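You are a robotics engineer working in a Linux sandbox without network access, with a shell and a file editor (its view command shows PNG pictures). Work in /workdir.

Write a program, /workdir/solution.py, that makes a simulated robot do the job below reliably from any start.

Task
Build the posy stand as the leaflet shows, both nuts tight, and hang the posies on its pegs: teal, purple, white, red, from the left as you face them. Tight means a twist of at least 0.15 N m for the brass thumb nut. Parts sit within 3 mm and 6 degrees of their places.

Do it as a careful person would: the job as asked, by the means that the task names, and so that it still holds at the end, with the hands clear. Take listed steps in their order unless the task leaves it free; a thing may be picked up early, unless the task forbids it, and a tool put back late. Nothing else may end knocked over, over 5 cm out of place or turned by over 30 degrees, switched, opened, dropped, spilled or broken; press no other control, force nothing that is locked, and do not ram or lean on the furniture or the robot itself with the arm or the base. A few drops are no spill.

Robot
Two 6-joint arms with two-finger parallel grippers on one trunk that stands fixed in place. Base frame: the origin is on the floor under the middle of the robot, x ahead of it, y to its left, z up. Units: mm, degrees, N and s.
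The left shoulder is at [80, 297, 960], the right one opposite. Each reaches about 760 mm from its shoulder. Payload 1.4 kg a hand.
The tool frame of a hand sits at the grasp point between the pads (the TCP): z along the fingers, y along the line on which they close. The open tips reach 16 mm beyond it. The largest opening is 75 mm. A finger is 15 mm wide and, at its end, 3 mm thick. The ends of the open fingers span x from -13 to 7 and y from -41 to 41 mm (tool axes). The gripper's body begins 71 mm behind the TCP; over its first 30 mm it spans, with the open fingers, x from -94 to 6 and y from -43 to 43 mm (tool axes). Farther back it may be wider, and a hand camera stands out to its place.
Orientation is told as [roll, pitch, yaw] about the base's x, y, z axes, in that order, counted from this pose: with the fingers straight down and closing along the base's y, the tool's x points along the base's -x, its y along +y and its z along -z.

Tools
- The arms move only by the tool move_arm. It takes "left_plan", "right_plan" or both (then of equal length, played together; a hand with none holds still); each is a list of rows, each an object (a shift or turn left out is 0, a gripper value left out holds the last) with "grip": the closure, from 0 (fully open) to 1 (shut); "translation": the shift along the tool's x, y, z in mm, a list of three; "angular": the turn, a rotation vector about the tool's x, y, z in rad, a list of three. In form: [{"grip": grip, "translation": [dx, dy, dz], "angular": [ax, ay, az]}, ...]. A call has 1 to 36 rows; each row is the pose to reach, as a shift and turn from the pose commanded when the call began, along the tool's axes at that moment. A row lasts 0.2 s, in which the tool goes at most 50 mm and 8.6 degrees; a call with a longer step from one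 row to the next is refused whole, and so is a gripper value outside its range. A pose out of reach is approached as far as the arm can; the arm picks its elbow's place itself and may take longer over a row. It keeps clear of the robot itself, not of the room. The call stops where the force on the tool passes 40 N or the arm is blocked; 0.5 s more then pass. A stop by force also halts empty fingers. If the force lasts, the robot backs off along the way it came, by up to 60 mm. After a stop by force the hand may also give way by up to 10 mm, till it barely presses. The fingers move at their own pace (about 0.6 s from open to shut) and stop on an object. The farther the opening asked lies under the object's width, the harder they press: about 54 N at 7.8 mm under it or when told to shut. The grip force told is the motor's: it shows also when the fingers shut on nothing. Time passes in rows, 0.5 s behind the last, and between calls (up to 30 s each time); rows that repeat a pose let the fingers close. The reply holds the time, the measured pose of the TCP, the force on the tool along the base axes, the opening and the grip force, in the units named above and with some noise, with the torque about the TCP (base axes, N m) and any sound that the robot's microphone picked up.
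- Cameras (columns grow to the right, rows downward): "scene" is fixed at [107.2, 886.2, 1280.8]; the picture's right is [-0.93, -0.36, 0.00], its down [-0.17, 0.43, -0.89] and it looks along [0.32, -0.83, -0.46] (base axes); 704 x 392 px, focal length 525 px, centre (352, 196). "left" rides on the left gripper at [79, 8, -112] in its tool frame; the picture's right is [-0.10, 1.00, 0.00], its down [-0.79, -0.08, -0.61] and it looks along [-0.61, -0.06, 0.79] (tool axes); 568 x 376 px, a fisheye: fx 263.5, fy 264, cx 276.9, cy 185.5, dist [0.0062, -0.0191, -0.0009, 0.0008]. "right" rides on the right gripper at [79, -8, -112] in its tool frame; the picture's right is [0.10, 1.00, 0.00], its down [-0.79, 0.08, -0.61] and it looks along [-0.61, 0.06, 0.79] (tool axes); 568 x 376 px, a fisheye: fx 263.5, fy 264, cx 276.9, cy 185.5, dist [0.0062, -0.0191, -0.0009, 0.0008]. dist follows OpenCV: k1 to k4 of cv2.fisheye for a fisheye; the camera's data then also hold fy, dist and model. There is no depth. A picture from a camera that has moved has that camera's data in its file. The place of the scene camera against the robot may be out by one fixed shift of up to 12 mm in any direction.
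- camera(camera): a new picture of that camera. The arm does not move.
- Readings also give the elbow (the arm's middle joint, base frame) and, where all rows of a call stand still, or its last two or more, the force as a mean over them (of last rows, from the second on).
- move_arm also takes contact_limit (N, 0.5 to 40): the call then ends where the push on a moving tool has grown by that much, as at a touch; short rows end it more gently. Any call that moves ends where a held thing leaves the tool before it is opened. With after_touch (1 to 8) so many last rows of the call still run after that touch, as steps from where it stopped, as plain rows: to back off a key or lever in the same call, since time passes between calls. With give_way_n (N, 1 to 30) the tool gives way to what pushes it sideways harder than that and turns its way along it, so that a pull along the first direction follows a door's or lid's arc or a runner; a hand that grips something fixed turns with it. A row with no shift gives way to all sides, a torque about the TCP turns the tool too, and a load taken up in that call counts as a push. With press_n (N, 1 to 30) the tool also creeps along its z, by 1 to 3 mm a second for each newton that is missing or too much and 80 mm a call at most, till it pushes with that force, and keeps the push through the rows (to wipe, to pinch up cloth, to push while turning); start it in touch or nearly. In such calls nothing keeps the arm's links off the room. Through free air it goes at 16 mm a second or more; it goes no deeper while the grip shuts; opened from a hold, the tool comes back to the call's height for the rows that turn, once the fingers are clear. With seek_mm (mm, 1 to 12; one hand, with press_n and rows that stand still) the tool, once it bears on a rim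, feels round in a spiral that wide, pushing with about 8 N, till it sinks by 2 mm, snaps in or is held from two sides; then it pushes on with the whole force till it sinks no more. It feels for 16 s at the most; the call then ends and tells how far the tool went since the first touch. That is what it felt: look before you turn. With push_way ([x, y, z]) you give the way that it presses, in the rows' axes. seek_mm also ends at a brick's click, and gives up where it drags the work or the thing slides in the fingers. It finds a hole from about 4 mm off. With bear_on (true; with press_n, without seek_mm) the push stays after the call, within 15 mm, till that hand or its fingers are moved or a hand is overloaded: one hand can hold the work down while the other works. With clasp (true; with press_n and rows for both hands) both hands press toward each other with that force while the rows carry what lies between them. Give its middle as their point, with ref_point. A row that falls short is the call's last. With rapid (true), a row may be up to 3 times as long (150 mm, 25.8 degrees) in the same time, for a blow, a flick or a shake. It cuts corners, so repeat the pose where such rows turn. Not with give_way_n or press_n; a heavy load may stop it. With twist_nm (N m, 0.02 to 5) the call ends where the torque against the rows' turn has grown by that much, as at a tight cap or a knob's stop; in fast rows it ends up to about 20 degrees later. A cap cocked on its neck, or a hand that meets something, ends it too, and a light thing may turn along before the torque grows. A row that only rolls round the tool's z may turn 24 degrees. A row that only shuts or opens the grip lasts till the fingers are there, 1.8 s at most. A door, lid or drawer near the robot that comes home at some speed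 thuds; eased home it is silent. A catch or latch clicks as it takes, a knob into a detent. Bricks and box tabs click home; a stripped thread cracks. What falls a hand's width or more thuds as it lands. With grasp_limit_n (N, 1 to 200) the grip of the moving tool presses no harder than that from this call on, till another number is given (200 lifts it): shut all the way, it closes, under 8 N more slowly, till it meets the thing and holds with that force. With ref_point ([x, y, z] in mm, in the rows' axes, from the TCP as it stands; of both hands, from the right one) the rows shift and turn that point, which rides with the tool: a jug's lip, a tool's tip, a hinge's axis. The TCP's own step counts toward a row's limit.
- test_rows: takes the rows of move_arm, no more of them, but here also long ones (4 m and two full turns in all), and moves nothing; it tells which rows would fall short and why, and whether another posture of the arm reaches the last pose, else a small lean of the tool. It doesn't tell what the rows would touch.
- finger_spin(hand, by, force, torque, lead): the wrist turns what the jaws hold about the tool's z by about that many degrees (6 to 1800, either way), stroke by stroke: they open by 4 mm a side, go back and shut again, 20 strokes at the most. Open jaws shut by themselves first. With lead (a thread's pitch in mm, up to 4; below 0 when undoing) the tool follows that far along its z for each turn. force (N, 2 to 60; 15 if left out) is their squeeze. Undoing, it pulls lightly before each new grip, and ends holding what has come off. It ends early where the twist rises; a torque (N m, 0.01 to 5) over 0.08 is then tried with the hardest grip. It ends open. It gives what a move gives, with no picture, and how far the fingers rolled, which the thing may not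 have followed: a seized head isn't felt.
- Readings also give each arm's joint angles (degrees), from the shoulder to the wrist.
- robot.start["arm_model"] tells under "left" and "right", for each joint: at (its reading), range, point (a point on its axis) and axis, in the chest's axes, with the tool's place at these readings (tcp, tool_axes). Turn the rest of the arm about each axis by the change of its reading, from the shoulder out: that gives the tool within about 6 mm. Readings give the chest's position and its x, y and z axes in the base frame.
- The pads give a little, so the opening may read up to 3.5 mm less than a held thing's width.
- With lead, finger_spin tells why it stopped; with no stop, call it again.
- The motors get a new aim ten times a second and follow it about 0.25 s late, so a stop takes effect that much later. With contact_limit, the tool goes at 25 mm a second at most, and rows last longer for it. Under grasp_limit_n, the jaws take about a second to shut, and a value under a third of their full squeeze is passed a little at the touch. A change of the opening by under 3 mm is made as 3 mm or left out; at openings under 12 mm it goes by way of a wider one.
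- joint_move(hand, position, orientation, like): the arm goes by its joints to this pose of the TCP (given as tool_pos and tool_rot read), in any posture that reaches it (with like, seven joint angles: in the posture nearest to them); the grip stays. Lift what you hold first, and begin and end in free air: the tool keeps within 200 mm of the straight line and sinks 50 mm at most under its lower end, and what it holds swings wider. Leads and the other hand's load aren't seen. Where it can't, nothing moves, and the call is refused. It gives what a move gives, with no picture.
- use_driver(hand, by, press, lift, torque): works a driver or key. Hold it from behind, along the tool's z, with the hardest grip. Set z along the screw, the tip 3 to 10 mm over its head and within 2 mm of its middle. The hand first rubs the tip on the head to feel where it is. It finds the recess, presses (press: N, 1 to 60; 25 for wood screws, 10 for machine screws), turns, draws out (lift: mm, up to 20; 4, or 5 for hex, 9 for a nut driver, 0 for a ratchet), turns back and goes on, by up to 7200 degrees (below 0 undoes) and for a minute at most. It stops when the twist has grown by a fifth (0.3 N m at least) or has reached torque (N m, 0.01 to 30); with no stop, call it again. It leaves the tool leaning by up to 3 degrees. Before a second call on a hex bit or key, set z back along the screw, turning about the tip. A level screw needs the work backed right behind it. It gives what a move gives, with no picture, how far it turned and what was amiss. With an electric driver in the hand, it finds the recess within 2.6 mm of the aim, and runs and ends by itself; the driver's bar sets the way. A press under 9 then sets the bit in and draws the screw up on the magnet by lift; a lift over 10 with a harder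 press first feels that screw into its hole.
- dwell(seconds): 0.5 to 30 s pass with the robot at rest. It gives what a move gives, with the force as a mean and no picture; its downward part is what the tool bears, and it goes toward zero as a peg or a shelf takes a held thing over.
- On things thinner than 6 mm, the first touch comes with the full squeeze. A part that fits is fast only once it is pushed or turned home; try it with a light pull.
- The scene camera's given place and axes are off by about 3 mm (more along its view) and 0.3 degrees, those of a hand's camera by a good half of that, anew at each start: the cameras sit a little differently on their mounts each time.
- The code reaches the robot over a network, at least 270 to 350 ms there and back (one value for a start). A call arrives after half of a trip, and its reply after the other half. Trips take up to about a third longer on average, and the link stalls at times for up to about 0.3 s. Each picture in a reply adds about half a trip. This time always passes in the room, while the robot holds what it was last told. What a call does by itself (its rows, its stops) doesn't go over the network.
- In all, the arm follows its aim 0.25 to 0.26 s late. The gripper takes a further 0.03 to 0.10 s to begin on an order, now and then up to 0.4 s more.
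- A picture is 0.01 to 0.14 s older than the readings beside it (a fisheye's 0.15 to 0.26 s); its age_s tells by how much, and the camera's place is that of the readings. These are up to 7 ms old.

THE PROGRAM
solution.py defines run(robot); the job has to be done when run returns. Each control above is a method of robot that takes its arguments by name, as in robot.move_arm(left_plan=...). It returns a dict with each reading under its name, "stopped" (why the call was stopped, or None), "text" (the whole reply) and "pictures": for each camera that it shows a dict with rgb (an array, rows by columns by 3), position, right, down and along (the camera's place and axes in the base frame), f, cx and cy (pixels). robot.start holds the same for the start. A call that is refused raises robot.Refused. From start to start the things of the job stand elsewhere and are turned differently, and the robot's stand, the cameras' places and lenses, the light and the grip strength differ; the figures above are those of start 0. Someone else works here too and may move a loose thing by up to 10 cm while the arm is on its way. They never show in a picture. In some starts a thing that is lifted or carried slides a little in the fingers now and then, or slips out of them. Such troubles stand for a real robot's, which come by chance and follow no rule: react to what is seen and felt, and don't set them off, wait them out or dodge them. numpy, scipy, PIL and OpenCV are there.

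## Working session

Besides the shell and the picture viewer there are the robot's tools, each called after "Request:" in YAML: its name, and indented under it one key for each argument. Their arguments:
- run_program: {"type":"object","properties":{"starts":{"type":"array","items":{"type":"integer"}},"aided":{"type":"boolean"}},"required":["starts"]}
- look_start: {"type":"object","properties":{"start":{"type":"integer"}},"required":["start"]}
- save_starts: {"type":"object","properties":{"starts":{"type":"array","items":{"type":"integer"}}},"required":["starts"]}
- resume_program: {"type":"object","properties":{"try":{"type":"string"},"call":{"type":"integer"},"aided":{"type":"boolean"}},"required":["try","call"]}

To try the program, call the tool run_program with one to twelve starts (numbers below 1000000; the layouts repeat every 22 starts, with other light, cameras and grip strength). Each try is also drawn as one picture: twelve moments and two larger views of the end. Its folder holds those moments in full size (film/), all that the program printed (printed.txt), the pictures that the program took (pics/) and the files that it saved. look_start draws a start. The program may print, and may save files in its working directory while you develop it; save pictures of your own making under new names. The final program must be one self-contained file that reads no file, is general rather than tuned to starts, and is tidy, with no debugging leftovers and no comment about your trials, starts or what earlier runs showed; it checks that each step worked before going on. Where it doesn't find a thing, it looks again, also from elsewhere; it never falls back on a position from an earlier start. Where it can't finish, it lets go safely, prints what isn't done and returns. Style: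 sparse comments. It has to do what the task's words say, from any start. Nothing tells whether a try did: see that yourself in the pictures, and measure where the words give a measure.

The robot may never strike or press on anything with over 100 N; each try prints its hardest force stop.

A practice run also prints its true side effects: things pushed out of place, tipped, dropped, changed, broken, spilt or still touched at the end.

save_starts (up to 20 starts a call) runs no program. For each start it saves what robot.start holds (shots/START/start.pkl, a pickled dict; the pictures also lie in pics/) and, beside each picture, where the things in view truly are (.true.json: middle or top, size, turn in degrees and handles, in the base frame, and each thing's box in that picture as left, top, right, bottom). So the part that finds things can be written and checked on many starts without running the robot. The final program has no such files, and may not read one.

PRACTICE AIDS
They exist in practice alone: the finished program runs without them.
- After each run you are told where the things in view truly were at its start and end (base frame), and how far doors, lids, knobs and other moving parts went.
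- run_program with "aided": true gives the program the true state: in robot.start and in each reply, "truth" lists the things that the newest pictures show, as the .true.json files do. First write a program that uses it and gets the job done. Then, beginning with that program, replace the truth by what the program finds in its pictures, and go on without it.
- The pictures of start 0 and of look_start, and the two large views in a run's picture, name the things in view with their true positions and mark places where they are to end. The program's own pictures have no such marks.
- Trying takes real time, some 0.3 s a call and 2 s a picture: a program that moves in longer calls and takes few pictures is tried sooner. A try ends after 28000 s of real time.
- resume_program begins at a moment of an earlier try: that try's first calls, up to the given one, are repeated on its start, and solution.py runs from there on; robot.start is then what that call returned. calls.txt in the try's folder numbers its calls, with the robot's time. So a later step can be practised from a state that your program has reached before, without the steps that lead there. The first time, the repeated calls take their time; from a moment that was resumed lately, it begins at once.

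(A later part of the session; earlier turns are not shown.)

```bash
cd /workdir/dev; cat src/c_vision.py src/d_filter.py
```

```text
# Pictures

def sample(image, uv):
    flat = uv.reshape(len(uv), -1, 2).astype(np.float32)
    values = cv2.remap(image, flat, None, cv2.INTER_LINEAR, borderMode=cv2.BORDER_REPLICATE)
    return values.reshape(uv.shape[:-1] + image.shape[2:])


def ramp(value, low, high):
    return np.clip((value - low) / (high - low), 0, 1)


def warmth(rgb):
    return (rgb[..., 0] - rgb[..., 2]) / (rgb[..., 0] + rgb[..., 2] + 20)


def balanced(rgb):
    """Makes the table grey, and gives brass that glares its yellow back."""
    tones = cv2.blur(rgb, (5, 5))[::4, ::4].reshape(-1, 3)
    tones = tones[(tones.min(1) > 70) & (tones.max(1) < 240)]
    tints, cast = np.log(tones / tones.mean(1, keepdims=True)), np.zeros(3)
    for radius in (0.2, 0.1, 0.05, 0.04):
        near = norm(tints - cast, axis=1) < radius
        if near.sum() > 50:
            cast = np.median(tints[near], 0)
    glare = ramp(rgb[..., :2].min(-1), 235, 252)
    return (rgb / np.exp(cast) * (1 - glare[..., None] * [0, 0, 0.35])).astype(np.float32)


class View:
    """One fisheye picture, with the distance at which the robot itself blocks each pixel."""

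    def __init__(self, picture):
        self.focal = np.array([picture["f"], picture["fy"]])
        self.centre, self.dist = np.array([picture["cx"], picture["cy"]]), picture["dist"]
        self.rgb = cv2.GaussianBlur(balanced(picture["rgb"].astype(np.float32)), (0, 0), 0.5)
        self.wood = ramp(warmth(self.rgb), 0.03, 0.11).astype(np.float32)
        self.size = np.array(self.wood.shape[::-1])
        rows, columns = np.indices(self.wood.shape)
        inside = np.hypot(columns - self.centre[0], rows - self.centre[1]) < 1.05 * self.focal[0]
        inside[:4] = inside[-4:] = inside[:, :4] = inside[:, -4:] = False
        self.free = np.where(inside, 1e4, 0).astype(np.float32)

    def project(self, points):
        r = np.maximum(np.hypot(points[..., 0], points[..., 1]), 1e-9)
        angle = np.arctan2(r, points[..., 2])
        bent = angle * np.polyval(np.r_[self.dist[::-1], 1], np.minimum(angle, 1.5) ** 2)
        return points[..., :2] * (bent / r)[..., None] * self.focal + self.centre

    def block(self, points, margin):
        ahead = points[points[:, 2] > 0]
        if len(ahead) > 2:
            hull, mask = cv2.convexHull(np.int32(self.project(ahead).round())), np.zeros(self.free.shape, np.uint8)
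            cv2.fillConvexPoly(mask, hull, 1)
            cv2.polylines(mask, [hull], True, 1, 2 * margin + 1)
            np.minimum(self.free, norm(ahead, axis=1).min(), out=self.free, where=mask > 0)

    def shows(self, points):
        pixel = np.clip(self.project(points).round().astype(int), 0, self.size - 1)
        return norm(points, axis=-1) < self.free[pixel[..., 1], pixel[..., 0]]

    def edges(self, uv, normal, sort, reach):
        """Offset along each inward normal to the likeliest edge of its sort, and that edge's quality."""
        t, side = np.arange(-reach - 2, reach + 2.01, 0.5), normal[:, None, ::-1] * [-1, 1]
        line = uv[:, None] + t[:, None] * normal[:, None]
        rgb = sum(sample(self.rgb, line + k * side) for k in (-1, 0, 1)) / 3
        light, t = rgb.mean(2), t[4:-4]
        level = light.mean(1, keepdims=True) + 20

        def rise(a, k):
            return a[:, 4 + k:a.shape[1] - 4 + k] - a[:, 4 - k:a.shape[1] - 4 - k]

        step = np.hypot(rise(light, 1), 1.5 * rise(rgb[..., 0] - rgb[..., 2], 1)) / level
        gate = np.choose(sort[:, None], [0.15 + ramp(rise(warmth(rgb), 3), 0, 0.08), 0.6,
                                         0.05 + ramp(-rise(light, 3) / level, 0, 0.15)])
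        peak = np.zeros(step.shape, bool)
        peak[:, 1:-1] = (step[:, 1:-1] >= step[:, :-2]) & (step[:, 1:-1] > step[:, 2:])
        quality = ramp(step, 0, 0.08) * gate * peak
        merit = quality * (0.6 + np.minimum(step, 0.3)) * np.exp(-0.5 * (t / (0.8 * reach)) ** 2)
        row, i = np.arange(len(uv)), np.clip(merit.argmax(1), 1, len(t) - 2)
        a, b, c = step[row, i - 1], step[row, i], step[row, i + 1]
        return t[i] + np.clip(0.25 * (a - c) / np.minimum(a - 2 * b + c, -1e-9), -0.5, 0.5), quality[row, i]


def trace(view, kind, T, others):
    """The visible edge points of a part at the pose T in the camera's frame."""
    outline = Outline(place(inv(T)))
    kind.draw(outline)
    local, steps, inward, sort = outline.result()
    points = carry(T, local)
    seen = view.shows(points)
    for other, U in others:
        back = inv(U)
        start, eye = carry(back, points), place(back)
        for bounds in other.solids:
            seen &= ~crosses(start, eye, bounds, 0.7)
            sort[(sort == RIM) & crosses(start, 5 * start - 4 * eye, bounds, 1.5)] = CREASE
    if seen.sum() < 8:
        return None
    local, points, uv = local[seen], points[seen], view.project(points[seen])
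    slope = np.stack([view.project(points + 0.01 * axis) - uv for axis in T[:3, :3].T], 2) / 0.01
    tangent = np.einsum("nij,nj->ni", slope, steps[seen])
    normal = unit(tangent[:, ::-1] * [1, -1])
    normal *= np.where(np.einsum("ni,nij,nj->n", normal, slope, inward[seen]) < 0, -1, 1)[:, None]
    motion = np.concatenate([slope, np.cross(local[:, None], slope)], 2)
    return SimpleNamespace(pose=T, uv=uv, normal=normal, sort=sort[seen], motion=motion, share=seen.mean(),
                           across=np.einsum("ni,nij->nj", normal, motion),
                           weight=np.minimum(norm(tangent, axis=1) / 2.5, 1))


def rough_fit(view, edges, roots, rng, count=900):
    """Anneals a swarm drawn from the prior toward the rims of wood and brass. Gives its best member."""
    uv, normal, weight, sort = (np.concatenate([getattr(e, n) for e in edges]) for n in ("uv", "normal", "weight", "sort"))
    motion = np.concatenate([e.motion @ root for e, root in zip(edges, roots)])
    doubt = norm(np.einsum("ni,nij->nj", normal, motion), axis=1)
    chosen = rng.permutation(np.flatnonzero((sort == RIM) & (norm(motion, axis=(1, 2)) > 1.5)))[:260]
    if len(chosen) < 8:
        return np.zeros(motion.shape[2])
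    uv, normal, weight = uv[chosen], normal[chosen], weight[chosen] / weight[chosen].sum()
    modes = np.linalg.svd(motion[chosen].reshape(2 * len(uv), -1), full_matrices=False)[2][:8].T
    motion, size = (motion[chosen] @ modes).reshape(2 * len(uv), -1), modes.shape[1]
    best, spread = np.zeros((1, size)), 1.2 * np.eye(size)
    for width in (10, 7, 5, 3.5, 2.5, 1.7, 1.2, 1):
        if width > 1.2 * np.percentile(doubt[chosen], 90):
            continue
        wood = cv2.GaussianBlur(view.wood, (0, 0), 0.7 * width)
        swarm = best[rng.integers(len(best), size=count)] + rng.standard_normal((count, size)) @ spread.T
        swarm[:len(best)] = best
        at = uv + (swarm @ motion.T).reshape(count, -1, 2)
        merit = (sample(wood, at + width * normal) - sample(wood, at - width * normal)) @ weight
        best = swarm[np.argsort(0.003 * (swarm ** 2).sum(1) - merit)[:25]]
        spread = np.linalg.cholesky(inv(motion.T @ motion / len(uv) / (0.7 * width) ** 2 + 4 * np.eye(size)))
    return modes @ best[0]


def weigh(edge, error, scale):
    """What the edge points tell of a pose, allowing for a common swelling of the rim by blur."""
    A = np.c_[edge.across, edge.sort == RIM]
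    w = edge.weight * edge.quality / (1 + (error / scale) ** 2) ** 2 / 0.5 ** 2
    info, pull = (A.T * w) @ A, (A.T * w) @ edge.offset
    swell = info[:6, 6] / (info[6, 6] + 1 / 0.25 ** 2)
    return info[:6, :6] - np.outer(swell, info[6, :6]), pull[:6] - swell * pull[6]


def judge(edge, error):
    """The share of the edges that match: in all, and along the least confirmed motion."""
    hit = (np.abs(error) < 1.2) * ramp(edge.quality, 0.2, 0.5)
    w = edge.weight * np.where(edge.sort == CREASE, 0.3, 1)
    A = edge.across * scatter(1.5, 1.5)
    every, matched = (A.T * w) @ A + 3 * np.eye(6), (A.T * w * hit) @ A + 3 * np.eye(6)
    return hit @ w / w.sum(), np.linalg.eigvals(inv(every) @ matched).real.min()


def fit(view, items, prior, others, rng):
    """Fits the edges of several parts together, each a kind and a pose, under their joint prior."""
    def traces(d):
        posed = [(kind, T @ nudge(step)) for (kind, T), step in zip(items, d)]
        return [trace(view, *item, others + posed[:i] + posed[i + 1:]) for i, item in enumerate(posed)]

    count, root, firmness = len(items), np.linalg.cholesky(prior), inv(prior)
    d, reaches = np.zeros((count, 6)), (3, 2.5, 2, 2)
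    edges, roots = traces(d), root.reshape(count, 6, -1)
    doubt = max([np.percentile(norm(e.across @ r, axis=1), 90) for e, r in zip(edges, roots) if e], default=0)
    if doubt > 1.5:
        d = roots @ rough_fit(view, [e for e in edges if e], [r for e, r in zip(edges, roots) if e], rng)
    for reach in (6, 4) * int(doubt > 3) + reaches:
        edges, step = traces(d), np.zeros((count, 6))
        for e in filter(None, edges):
            e.offset, e.quality = view.edges(e.uv, e.normal, e.sort, reach)
        for scale in (0.6 * reach, 0.45 * reach, 0.35 * reach):
            info, pull = firmness.copy(), -firmness @ d.ravel()
            for i, e in enumerate(edges):
                if e:
                    e.info, e.pull = weigh(e, e.offset - e.across @ step[i], scale)
                    info[6 * i:6 * i + 6, 6 * i:6 * i + 6] += e.info
                    pull[6 * i:6 * i + 6] += e.pull
            step = np.linalg.solve(info, pull).reshape(count, 6)
        d = d + step
    for e, last in zip(edges, step):
        if e:
            e.match, e.firm = judge(e, e.offset - e.across @ last)
            e.good = e.match > 0.6 and e.firm > 0.3
    return edges


# Estimation

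class Filter:
    def __init__(self):
        self.x, self.P = np.zeros(0), np.zeros((0, 0))

    def add(self, deviation, mean=0.0):
        block = slice(len(self.x), len(self.x) + len(deviation))
        self.x, self.P = np.pad(self.x, (0, len(deviation))), np.pad(self.P, (0, len(deviation)))
        self.x[block], self.P[block, block] = mean, np.diag(np.square(deviation))
        return block

    def loosen(self, block, deviation, keep=1.0):
        self.x[block] *= keep
        self.P[block] *= keep
        self.P[:, block] *= keep
        root = np.diag(deviation) if np.ndim(deviation) == 1 else deviation
        self.P[block, block] += root @ root.T

    def between(self, a, b):
        """b's pose in the frame of a (None: the world), and its slope in b's frame."""
        A, slope_a = a.locate() if a else (np.eye(4), 0)
        B, slope_b = b.locate()
        return inv(A) @ B, twists(inv(B)) @ (slope_b - slope_a)

    def doubt(self, a, bodies):
        """The bodies' poses in the frame of a, and their joint covariance."""
        poses, slopes = zip(*(self.between(a, b) for b in bodies))
        H = np.vstack(slopes)
        return poses, H @ self.P @ H.T + np.diag(np.tile(scatter(0.15, 0.05) ** 2, len(bodies)))

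    def learn(self, a, b, T, info, pull):
        start = self.x.copy()
        for _ in range(2):
            now, H = self.between(a, b)
            gain = self.P @ H.T @ inv(np.eye(6) + info @ H @ self.P @ H.T)
            self.x = start + gain @ (pull + info @ (H @ (self.x - start) - nudge_of(inv(T) @ now)))
        self.P -= gain @ info @ H @ self.P
        self.P = (self.P + self.P.T) / 2


class Body:
    """A pose in the filter, riding on a parent (None: the world)."""

    def __init__(self, state, parent, local, deviation):
        self.state, self.parent, self.local = state, parent, local
        self.block = state.add(deviation)

    def locate(self):
        T, H = self.parent.locate() if self.parent else (np.eye(4), np.zeros((6, len(self.state.x))))
        T = T @ self.offset
        H[:, self.block] += twists(T)
        return T, H

    @property
    def pose(self):
        return (self.parent.pose if self.parent else np.eye(4)) @ self.offset

    @property
    def offset(self):
        return self.local @ nudge(self.state.x[self.block])

    def reset(self, parent, local, deviation):
        self.parent, self.local = parent, local
        self.state.loosen(self.block, deviation, keep=0.0)

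    def loosen(self, deviation):
        self.state.loosen(self.block, deviation)

    def rides_on(self, other):
        return self.parent is other or (isinstance(self.parent, Body) and self.parent.rides_on(other))


class Part(Body):
    def __init__(self, state, kind, name):
        super().__init__(state, None, np.eye(4), np.ones(6))
        self.kind, self.name, self.known, self.fixed, self.edge = kind, name, False, False, None

    def flatness(self):
        return (0.8, 2.0) if self.kind is POSY else (0.15, 0.1)

    def lay(self, T, mm, degrees):
        """Starts afresh from a place on the table."""
        height, tilt = self.flatness()
        self.reset(None, lying(self.kind, T), scatter((mm, mm, height), (tilt, tilt, degrees)))
        self.known = True


def lying(kind, T):
    return shift(T[0, 3], T[1, 3], TABLE + kind.rest) @ spin(Z, yaw_of(T))


def camera_pose(picture):
    u, _, v = np.linalg.svd(np.array([picture["right"], picture["down"], picture["along"]]).T)
    return pose(u @ v, picture["position"])


class Arm:
    """Where an arm truly is: its readings, corrected by the calibration in the filter."""
    STRAY = scatter(0.7, 0.13)

    def __init__(self, state, name, side, start):
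        self.state, self.name, self.side, self.chain = state, name, side, Chain((60, 300 * side, 960))
        self.offsets = state.add(np.array([2, 2, 2, 2.5, 2.5, 2.5]) * DEG, np.array([0, 1.3, 0, 0, 0, 0]) * DEG)
        self.flex = state.add(np.array([1e-3, 0.03, 0.03, 0.25, 0.3, 0.4]) * DEG,
                              np.array([0, 0.035, 0.01, 0.4, 0.6, 0.3]) * DEG)
        self.stand = state.add(scatter((7, 4, 4), (0.4, 0.7, 0.1)), scatter(0, (0, -1.3, 0)))
        self.stray = state.add(self.STRAY)
        self.aim = self.reading(start)
        self.q, self.opening, self.held = self.chain.solve(self.aim)[0], start[name + "_gripper_width"], None
        self.bias, self.force = np.zeros(6), np.zeros(3)
        self.camera = Body(state, self, inv(self.aim) @ camera_pose(start["pictures"][name]), scatter(1.5, 0.2))

    def reading(self, reply):
        return hand_pose(reply[self.name + "_tool_pos"], *reply[self.name + "_tool_rot"][::-1])

    def follow(self, T):
        q = self.chain.solve(T)[0]
        travel = norm(q - self.q)
        keep = np.exp(-travel / 0.6 - 0.015 * (travel > 0.004))
        self.state.loosen(self.stray, self.STRAY * np.sqrt(1 - keep ** 2), keep)
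        self.q = q

    def frames(self, q, load=None):
        x, root = self.state.x, pose(p=self.chain.root)
        load = self.chain.weights(q.reshape(-1, 6)[-1]) if load is None else load
        frames = root @ nudge(x[self.stand]) @ inv(root) @ self.chain.frames(q + x[self.offsets] + x[self.flex] * load)
        frames[6] = frames[6] @ nudge(x[self.stray])
        return frames

    def locate(self):
        load = self.chain.weights(self.q)
        frames, H = self.frames(self.q, load), np.zeros((6, len(self.state.x)))
        H[:, self.offsets] = self.chain.screws(frames)
        H[:, self.flex] = H[:, self.offsets] * load
        H[:, self.stand], H[:, self.stray] = twists(pose(p=self.chain.root)), twists(frames[6])
        return frames[6], H

    @property
    def pose(self):
        return self.frames(self.q)[6]

    def joints(self, T):
        """The joint readings at which the tool truly is at T, and the room to the limits."""
        guess = T
        for _ in range(3):
            q = self.chain.solve(guess)[0]
            guess = self.chain.tool(q) @ inv(self.frames(q)[6]) @ T
        q, room = self.chain.solve(guess)
        return q, np.where(norm(place(self.frames(q)[6] - T), axis=-1) < 3, room, -9)

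    def pieces(self):
        """Convex clouds of points that cover the arm."""
        frames = self.frames(self.q)
        hand = [finger(s, self.opening, part) for s in (-1, 1) for part in (FINGER[:4], FINGER[3:])] + [PALM]
        ball = unit(grid(*[(-1, 0, 1)] * 3))
        return ([carry(frames[6], cloud) for cloud in hand],
                [carry(frames[int(b[0])], b[1:4] + b[4] * ball) for b in BALLS])
```

```bash
cd /workdir/dev; cat src/e_search.py src/f_motion.py
```

```text
# Finding things afresh

CELL = 3.0


@lru_cache(None)
def template(kind, yaw):
    """Weights on the table's grid: positive on the part's wood or brass, negative around it."""
    reach = int(np.abs(kind.boxes).max() / CELL) + 9
    ticks = np.arange(-reach, reach + 1) * CELL
    p = carry(spin(Z, -yaw), grid(ticks, ticks, [0]))[:, :2]
    away = np.min([box_distance(p, b[:, :2]) for b in kind.boxes], 0)
    core, band = np.min([box_distance(p, b[:, :2]) for b in kind.solids], 0) < -2, (away > 7) & (away < 19)
    if kind is POSY:
        ring = np.hypot(p[:, 0] - RING, p[:, 1])
        core = (box_distance(p, box((12, -4), (40, 4))) < 0) | (np.abs(ring - RING_RADIUS) < 2)
        band = (band & (p[:, 0] > 10)) | (ring < 6)
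    return (core / core.sum() - band / band.sum()).reshape(len(ticks), -1).astype(np.float32)


def candidates(view, camera, kind, area, count):
    """Poses on the table within the area where the picture, seen from above, looks like the part."""
    margin = np.abs(kind.boxes).max() + 25
    xs, ys = (np.arange(lo - margin, hi + margin, CELL) for lo, hi in area.T)
    cells = grid(xs, ys, [TABLE + 13]).reshape(len(xs), len(ys), 3)
    points = carry(inv(camera), cells)
    rgb = sample(view.rgb, view.project(points))
    seen = view.shows(points) & (camera[2, 3] - TABLE > 0.35 * norm(points, axis=-1))
    wood = ramp(warmth(rgb), 0.03, 0.11)
    if kind in (POST, RAIL) and (seen & (wood < 0.5)).any():
        pale = ramp(rgb[..., 0] / np.median(rgb[seen & (wood < 0.5), 0]), 0.9, 1.4)
        wood = wood * (0.5 + 0.5 * (pale if kind is POST else 1 - pale))
    wood = np.where(seen, wood, 0.3).astype(np.float32)
    yaws = {"nut": [0], "base": range(0, 180, 4), "rail": range(0, 180, 3),
            "post": range(0, 360, 4), "posy": range(0, 360, 8)}[kind.name]
    merits = np.array([cv2.filter2D(wood, -1, template(kind, yaw)) for yaw in yaws])
    best = np.where(box_distance(cells[..., :2], area) < 0, merits.max(0), 0)
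    for _ in range(count):
        i, j = np.unravel_index(best.argmax(), best.shape)
        if best[i, j] < 0.3:
            return
        T = shift(xs[i], ys[j], TABLE + kind.rest) @ spin(Z, yaws[merits[:, i, j].argmax()])
        middle = np.mean(kind.solids[0], 0)
        yield [T, T @ about(middle, Z, 180)] if kind in (POST, RAIL) else [T]
        best[box_distance(carry(inv(T), cells)[..., :2], 0.6 * np.abs(kind.boxes).max((0, 1))[:2] * [[-1], [1]]) < 14] = 0


def tones(view, T, points, others=()):
    points = carry(T, points)
    seen = view.shows(points)
    for other, U in others:
        seen &= ~crosses(carry(inv(U), points), place(inv(U)), other.solids[0], 1)
    return sample(view.rgb, view.project(points[None]))[0][seen] if seen.mean() > 0.6 else None


def label_side(view, T, others):
    """+1 where the base's -y face bears the label, -1 where the other does, 0 where it can't be told."""
    eye = place(inv(T))
    side = -np.sign(eye[1])
    middle, ends = (tones(view, T, grid(xs, [-45 * side], (12, 15, 18)), others)
                    for xs in (np.arange(-36, 37, 4), (-110, -100, -90, -80, 80, 90, 100, 110)))
    if middle is None or ends is None or abs(eye[1]) - 45 < 0.3 * norm(eye):
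        return 0
    contrast = np.percentile(middle[:, 2], 70) / np.percentile(ends[:, 2], 70)
    return side if contrast > 1.8 else -side if contrast < 1.4 else 0


def posy_colour(view, T):
    rgb = tones(view, T, grid(np.arange(-62, -22, 2), np.arange(-12, 13, 2), [6]))
    if rgb is None:
        return None
    r, g, b = rgb.T + 8
    shares = {"red": np.mean((r > 1.7 * g) & (g < 1.25 * b)), "purple": np.mean((b > 1.25 * g) & (r > 0.98 * g)),
              "teal": np.mean((g > 1.18 * r) & (b > 1.12 * r) & (b < 1.15 * g))}
    colour = max(shares, key=shares.get)
    if shares[colour] > 0.25:
        return colour
    return "white" if shares[colour] < 0.15 and g.std() > 0.15 * g.mean() and np.mean(r > 1.25 * b) < 0.25 else None


class World:
    """The arms and the parts, kept up to date from pictures."""
    AREA = box((150, -450), (780, 520))

    def __init__(self, start):
        self.state, self.rng = Filter(), np.random.default_rng(0)
        self.left, self.right = self.arms = [Arm(self.state, *a, start) for a in (("left", 1), ("right", -1))]
        self.base, self.rail = Part(self.state, BASE, "base"), Part(self.state, RAIL, "rail")
        self.posts = [Part(self.state, POST, "post") for _ in range(2)]
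        self.nuts = [Part(self.state, NUT, "nut") for _ in range(2)]
        self.posies = [Part(self.state, POSY, colour) for colour in COLOURS]
        self.parts = [self.base, self.rail] + self.posts + self.posies + self.nuts

    def other(self, arm):
        return self.right if arm is self.left else self.left

    def view(self, arm, picture):
        arm.follow(camera_pose(picture) @ inv(arm.camera.local))
        view, to_camera = View(picture), inv(arm.camera.pose)
        for owner in self.arms:
            hand, rest = owner.pieces()
            for cloud in hand + (rest[-6:-4] if owner is arm else rest):
                view.block(carry(to_camera, cloud), 3)
        return view

    def around(self, arm, parts):
        to_camera = inv(arm.camera.pose)
        return [(p.kind, to_camera @ p.pose) for p in self.parts if p.known and p not in parts]

    def accept(self, arm, part, edge):
        # Errors of the models and the lens limit what one picture can tell.
        floor = np.diag(scatter(0.08 + 4e-4 * norm(place(edge.pose)), 0.06) ** 2)
        soften = inv(np.eye(6) + edge.info @ floor)
        self.state.learn(arm.camera, part, edge.pose, soften @ edge.info, soften @ edge.pull)

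    def measure(self, view, arm, parts):
        """For each part: True where it is seen, False where it should show but doesn't, else None."""
        poses, prior = self.state.doubt(arm.camera, parts)
        edges = fit(view, [(p.kind, T) for p, T in zip(parts, poses)], prior, self.around(arm, parts), self.rng)
        shown = {p: e for p, e in zip(parts, edges) if e and e.weight.sum() > 8}
        agreed = sum(e.weight.sum() * (2 * e.good - 1) for e in shown.values()) > 0
        seen = dict.fromkeys(parts)
        for part, edge in shown.items():
            part.edge, seen[part] = edge, True if agreed and edge.good else False if edge.share > 0.5 else None
            if seen[part]:
                self.accept(arm, part, edge)
        return seen

    def search(self, view, arm, parts, area):
        """Looks within the area for these parts of one kind, and takes up those that it finds."""
        kind, wanted = parts[0].kind, list(parts)
        prior = np.diag(scatter((6, 6, 8), (2, 2, 4)) ** 2)
        camera = arm.camera.pose
        for choices in candidates(view, camera, kind, area, 8):
            choices, around = inv(camera) @ choices, self.around(arm, wanted)
            middle = carry(choices[0], np.mean(kind.boxes[-1 if kind is POSY else 0], 0))
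            if any(box_distance(carry(inv(U), middle), b) < 3 for k, U in around for b in k.boxes):
                continue
            fits = [fit(view, [(kind, T)], prior, around, self.rng)[0] for T in choices]
            if not all(fits):
                continue
            best, *rivals = sorted(fits, key=lambda e: -e.match)
            if (best.match < 0.72 or best.firm < 0.35 or best.share < 0.8 or best.weight.sum() < 18
                    or any(e.match > best.match - 0.04 for e in rivals)):
                continue
            part, side = wanted[0], label_side(view, best.pose, around) if kind is BASE else 1
            if kind is POSY:
                colour = posy_colour(view, best.pose)
                part = next((p for p in wanted if p.name == colour), None)
            if side < 0:
                best, = fit(view, [(kind, best.pose @ spin(Z, 180))], prior / 100, around, self.rng)
            if part and side and best:
                part.lay(arm.camera.pose @ best.pose, 40, 15)
                self.accept(arm, part, best)
                wanted.remove(part)
            if not wanted:
                return True
        return False

    def observe(self, view, arm):
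        """Updates all known parts and looks for the missing ones. Gives the outcome for each."""
        known = [p for p in self.parts if p.known]
        seen = self.measure(view, arm, known) if known else {}
        if any(seen.values()):
            for part in [p for p in known if seen[p] is False]:
                seen.update(self.measure(view, arm, [part]))
        elif False in seen.values():
            return seen
        for kind in (RAIL, BASE, POST, POSY, NUT):
            missing = [p for p in self.parts if p.kind is kind and not p.known]
            if missing:
                self.search(view, arm, missing, self.AREA)
                seen.update((p, True) for p in missing if p.known)
        return seen


# Motion

class Setback(Exception):
    """A step went wrong in a way that a fresh attempt may mend."""


def eased(path, tools, mm, degrees):
    """Spreads a path of joint angles over rows, starting and ending gently. Gives rows and shares."""
    distance, angle = gap(tools[:-1], tools[1:])
    cost = np.max([distance / mm, angle / degrees, np.abs(np.diff(path, axis=0)).max(1) / DEG / degrees], 0)
    length = np.r_[0, np.cumsum(cost + 1e-9)]
    t = np.linspace(0, 1, int(1.5 * length[-1]) + 3)[1:]
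    shares = t * t * (3 - 2 * t)
    return np.stack([np.interp(shares * length[-1], length, joint) for joint in path.T], 1), shares


def through(*points):
    legs = [np.linspace(a, b, 2 + int(np.abs(b - a).max() / (2 * DEG)))[1:] for a, b in zip(points, points[1:])]
    return np.vstack([points[0]] + legs)


class Rig:
    """Moves the arms on the estimate and keeps them off the things."""

    def __init__(self, robot):
        self.robot, self.world = robot, World(robot.start)
        self.rng = np.random.default_rng(1)
        self.walls = [box((-300, -700, 0), (160, 700, 895)), box((-300, -700, 0), (125, 700, 1300))]

    def obstacles(self, arm, skip=()):
        out = [(np.eye(4), b) for b in self.walls]
        for part in self.world.parts:
            if part.known and part not in skip and not (arm and part.rides_on(arm)):
                T = part.pose
                out += [(T, b) for b in part.kind.boxes]
        return out

    def body(self, arm, q, opening, load=None):
        """Points with radii that cover the arm, and its load, at each of these joint angles."""
        frames = arm.frames(q)
        hand = np.vstack([finger(-1, opening), finger(1, opening), PALM])
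        radii = np.r_[np.zeros(len(hand) - len(PALM)), np.full(len(PALM), 3), BALLS[3:, 4]]
        balls = np.stack([carry(frames[int(b[0])], b[1:4]) for b in BALLS[3:]], -2)
        points = [carry(frames[6], hand), balls] + ([carry(frames[6], load)] if load is not None else [])
        points = np.concatenate(points, -2)
        return points, np.pad(radii, (0, points.shape[-2] - len(radii)))

    def apart(self, points, radii, arm, q):
        """Clearance of such points from an arm at the joint angles q."""
        frames = arm.frames(q)
        balls = np.array([carry(frames[int(b[0])], b[1:4]) for b in BALLS])
        hand = carry(inv(frames[6]), points)
        gaps = [norm(points - ball, axis=-1) - r for ball, r in zip(balls, BALLS[:, 4])]
        wide = arm.opening / 2 + np.array([9, 25])
        gaps += [box_distance(hand, box((-30, -wide[0], -15), (7, wide[0], 16))),
                 box_distance(hand, box((-62, -wide[1], -68), (7, wide[1], -15))),
                 box_distance(hand, box((-94, -48, -101), (7, 48, -61)))]
        return (np.min(gaps, 0) - radii).min(-1)

    def clearance(self, arm, q, opening=None, load=None, obstacles=None, alone=False):
        points, radii = self.body(arm, q, arm.opening if opening is None else opening, load)
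        least = (points[..., 2] - TABLE - radii).min(-1) + 2
        low, high = points.reshape(-1, 3).min(0) - 80, points.reshape(-1, 3).max(0) + 80
        for T, bounds in self.obstacles(arm) if obstacles is None else obstacles:
            ends = carry(T, corners(bounds))
            if (ends.max(0) > low).all() and (ends.min(0) < high).all():
                least = np.minimum(least, (box_distance(carry(inv(T), points), bounds) - radii).min(-1))
        other = self.world.other(arm)
        return least if alone else np.minimum(least, self.apart(points, radii, other, other.q) - 8)

    def load_of(self, arm):
        return carry(arm.held.offset, arm.held.kind.cloud) if arm.held else None

    def route(self, arm, goal):
        """A free path in joint space: straight, or by way of one or two random postures."""
        load, obstacles = self.load_of(arm), self.obstacles(arm)
        ends = self.clearance(arm, np.array([arm.q, goal]), None, load, obstacles)
        best, most = None, -np.inf
        for attempt in range(160):
            stops = [arm.q, goal]
            for share in ((), (0.5,), (0.75, 0.25))[(attempt > 0) + (attempt > 40 and attempt % 2)]:
                T = arm.chain.tool(arm.q + share * (goal - arm.q))
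                step = (0.3 + attempt / 100) * (self.rng.normal(0, 60, 3) + (-50, 25 * arm.side, 70))
                q, room = arm.chain.solve(pose(p=step) @ T @ nudge(self.rng.normal(0, 1, 6) * scatter(0, attempt / 8)))
                stops[1:1] = [q] if room > 2 else []
            if attempt and len(stops) == 2:
                continue
            path = through(*stops)
            points = place(arm.chain.tool(path))
            near = [norm(points - points[i], axis=1) + 200 * norm(path - path[i], axis=1) for i in (0, -1)]
            wanted = np.minimum(22, np.minimum(ends[0] - 1.5 + 0.1 * near[0], ends[1] - 1.5 + 0.1 * near[1]))
            spare = (self.clearance(arm, path, None, load, obstacles) - wanted).min()
            if spare > most:
                best, most = path, spare
            if most > (0 if attempt < 60 else -8):
                return best
        raise Setback("no free way for the %s arm" % arm.name)

    def note(self, reply):
        for arm in self.world.arms:
            arm.follow(arm.reading(reply))
            arm.opening, arm.force = reply[arm.name + "_gripper_width"], np.array(reply[arm.name + "_contact_force"])

    def play(self, arm, path, grips=None, **options):
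        """Commands these joint angles, one a row."""
        for first in range(0, len(path), 30):
            tools = arm.chain.tool(np.array(path[first:first + 30]))
            rows = [{"translation": d[:3].tolist(), "angular": d[3:].tolist()} for d in nudge_of(inv(arm.aim) @ tools)]
            for row, grip in zip(rows, grips[first:] if grips else ()):
                row["grip"] = grip
            reply = self.robot.move_arm(**{arm.name + "_plan": rows}, **options)
            self.note(reply)
            arm.aim = arm.reading(reply) if reply["stopped"] else tools[-1]
            for holder in self.world.arms:
                if holder.held and not grips and holder.opening < holder.held.kind.width - 6:
                    part, holder.held = holder.held, None
                    part.lay(part.pose, 40, 30)
                    part.known = False
                    raise Setback("the %s slipped out" % part.name)
            if reply["stopped"]:
                raise Setback(reply["stopped"])

    def command(self, arm):
        return arm.chain.solve(arm.aim)[0]

    def follow(self, arm, path, mm, degrees, lead=None):
        """Runs along a path that starts where the arm is; the command ends this far ahead of its end."""
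        rows, shares = eased(path, arm.chain.tool(path), mm, degrees)
        start, end = self.command(arm) - arm.q, arm.bias if lead is None else lead
        rows = rows + start + np.outer(shares, end - start)
        self.play(arm, np.vstack([rows, rows[-1:]]))

    def reach(self, arm, T):
        q, room = arm.joints(T)
        if room.min() < -1:
            raise Setback("out of the %s arm's reach" % arm.name)
        return q

    def travel(self, arm, T):
        goal = self.reach(arm, T)
        self.follow(arm, self.route(arm, goal), *((26, 4.5) if arm.held else (36, 5.5)))
        arm.bias += 0.25 * np.clip(goal - arm.q, -2 * DEG, 2 * DEG)

    def line(self, arm, T, mm=14.0, lead=None):
        self.follow(arm, self.reach(arm, blend(arm.pose, T, np.linspace(0, 1, 12))), mm, 3, lead)

    def settle(self, arm, T, within, point=(0, 0, 0), tries=6, height=0.5):
        """Works against the joints' friction until this point of the tool is where it should be."""
        for attempt in range(tries + 1):
            error = (carry(T, point) - carry(arm.pose, point)) * (1, 1, height)
            if attempt == tries or (norm(error) < within and gap(arm.pose, T)[1] < 0.7 + within):
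                return norm(error) < within
            lead = self.command(arm) - arm.q + 0.8 * (self.reach(arm, T) - arm.q)
            self.play(arm, [arm.q + np.clip(lead, -4 * DEG, 4 * DEG)] * 2)

    def lead_for(self, arm, point, force):
        """How far the soft joints must be commanded past their place to push with this force."""
        return arm.bias + arm.chain.torques(arm.frames(arm.q), point, force) / Chain.STIFFNESS

    def grip(self, arm, opening, limit=200):
        closure = float(np.clip(1 - opening / 75, 0, 1))
        self.play(arm, [self.command(arm)] * 2, [closure] * 2, grasp_limit_n=limit)

    def look(self, arm):
        view = self.world.view(arm, self.robot.camera(camera=arm.name)["pictures"][arm.name])
        return view, self.world.observe(view, arm)

    def park(self, arm):
        T = hand_pose((270, 390 * arm.side, 1010), 20 * arm.side, -10)
        if gap(arm.pose, T)[0] > 30:
            self.travel(arm, T)

    def viewpoint(self, arm, target, prefer, distance=(150, 230), avoid=(), skip=()):
        """A tool pose from which the camera sees the target; prefer rates the directions toward the camera."""
        count, rng, other = 3000, self.rng, self.world.other(arm)
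        toward = np.arctan2(*(target - arm.chain.root)[1::-1]) / DEG
        R = hand_pose((0, 0, 0), toward + rng.uniform(-70, 70, count), rng.uniform(-80, 10, count),
                      rng.uniform(-35, 35, count))
        side, up = rng.uniform(-0.65, 0.65, count), rng.uniform(0.1, 0.5, count)
        ray = unit(np.c_[np.tan(side), -np.tan(up), np.ones(count)])
        far = rng.uniform(*distance, count)
        seen_at = carry(arm.camera.offset, ray * far[:, None])
        tools = pose(p=target - np.einsum("nij,nj->ni", R[:, :3, :3], seen_at)) @ R
        q, room = arm.joints(tools)
        eyes = carry(tools, place(arm.camera.offset))
        merit = (prefer(unit(eyes - target)) - far / 400 + np.minimum(room, 12) / 30
                 - 0.5 * ramp(np.hypot(0.55 * side, up), 0.36, 0.22) - 0.08 * norm(q - arm.q, axis=1))
        order = [i for i in np.argsort(-merit) if room[i] > 3][:240]
        obstacles, hiding = self.obstacles(arm), self.obstacles(arm, skip)
        for first in range(0, len(order), 30):
            chosen = np.array(order[first:first + 30])
            free = self.clearance(arm, q[chosen], None, self.load_of(arm), obstacles) > 22
            for busy in avoid:
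                free &= self.apart(*self.body(arm, q[chosen], arm.opening), other, busy) > 30
            sight = target + (eyes[chosen] - target)[:, None] * np.linspace(0.2, 1, 12)[:, None]
            free &= self.apart(sight, 0, other, avoid[-1] if len(avoid) else other.q) > 4
            for T, bounds in hiding:
                free &= ~crosses(carry(inv(T), sight[:, 0]), carry(inv(T), sight[:, -1]), bounds, 3)
            if free.any():
                return tools[chosen[free][0]]
        return None
```

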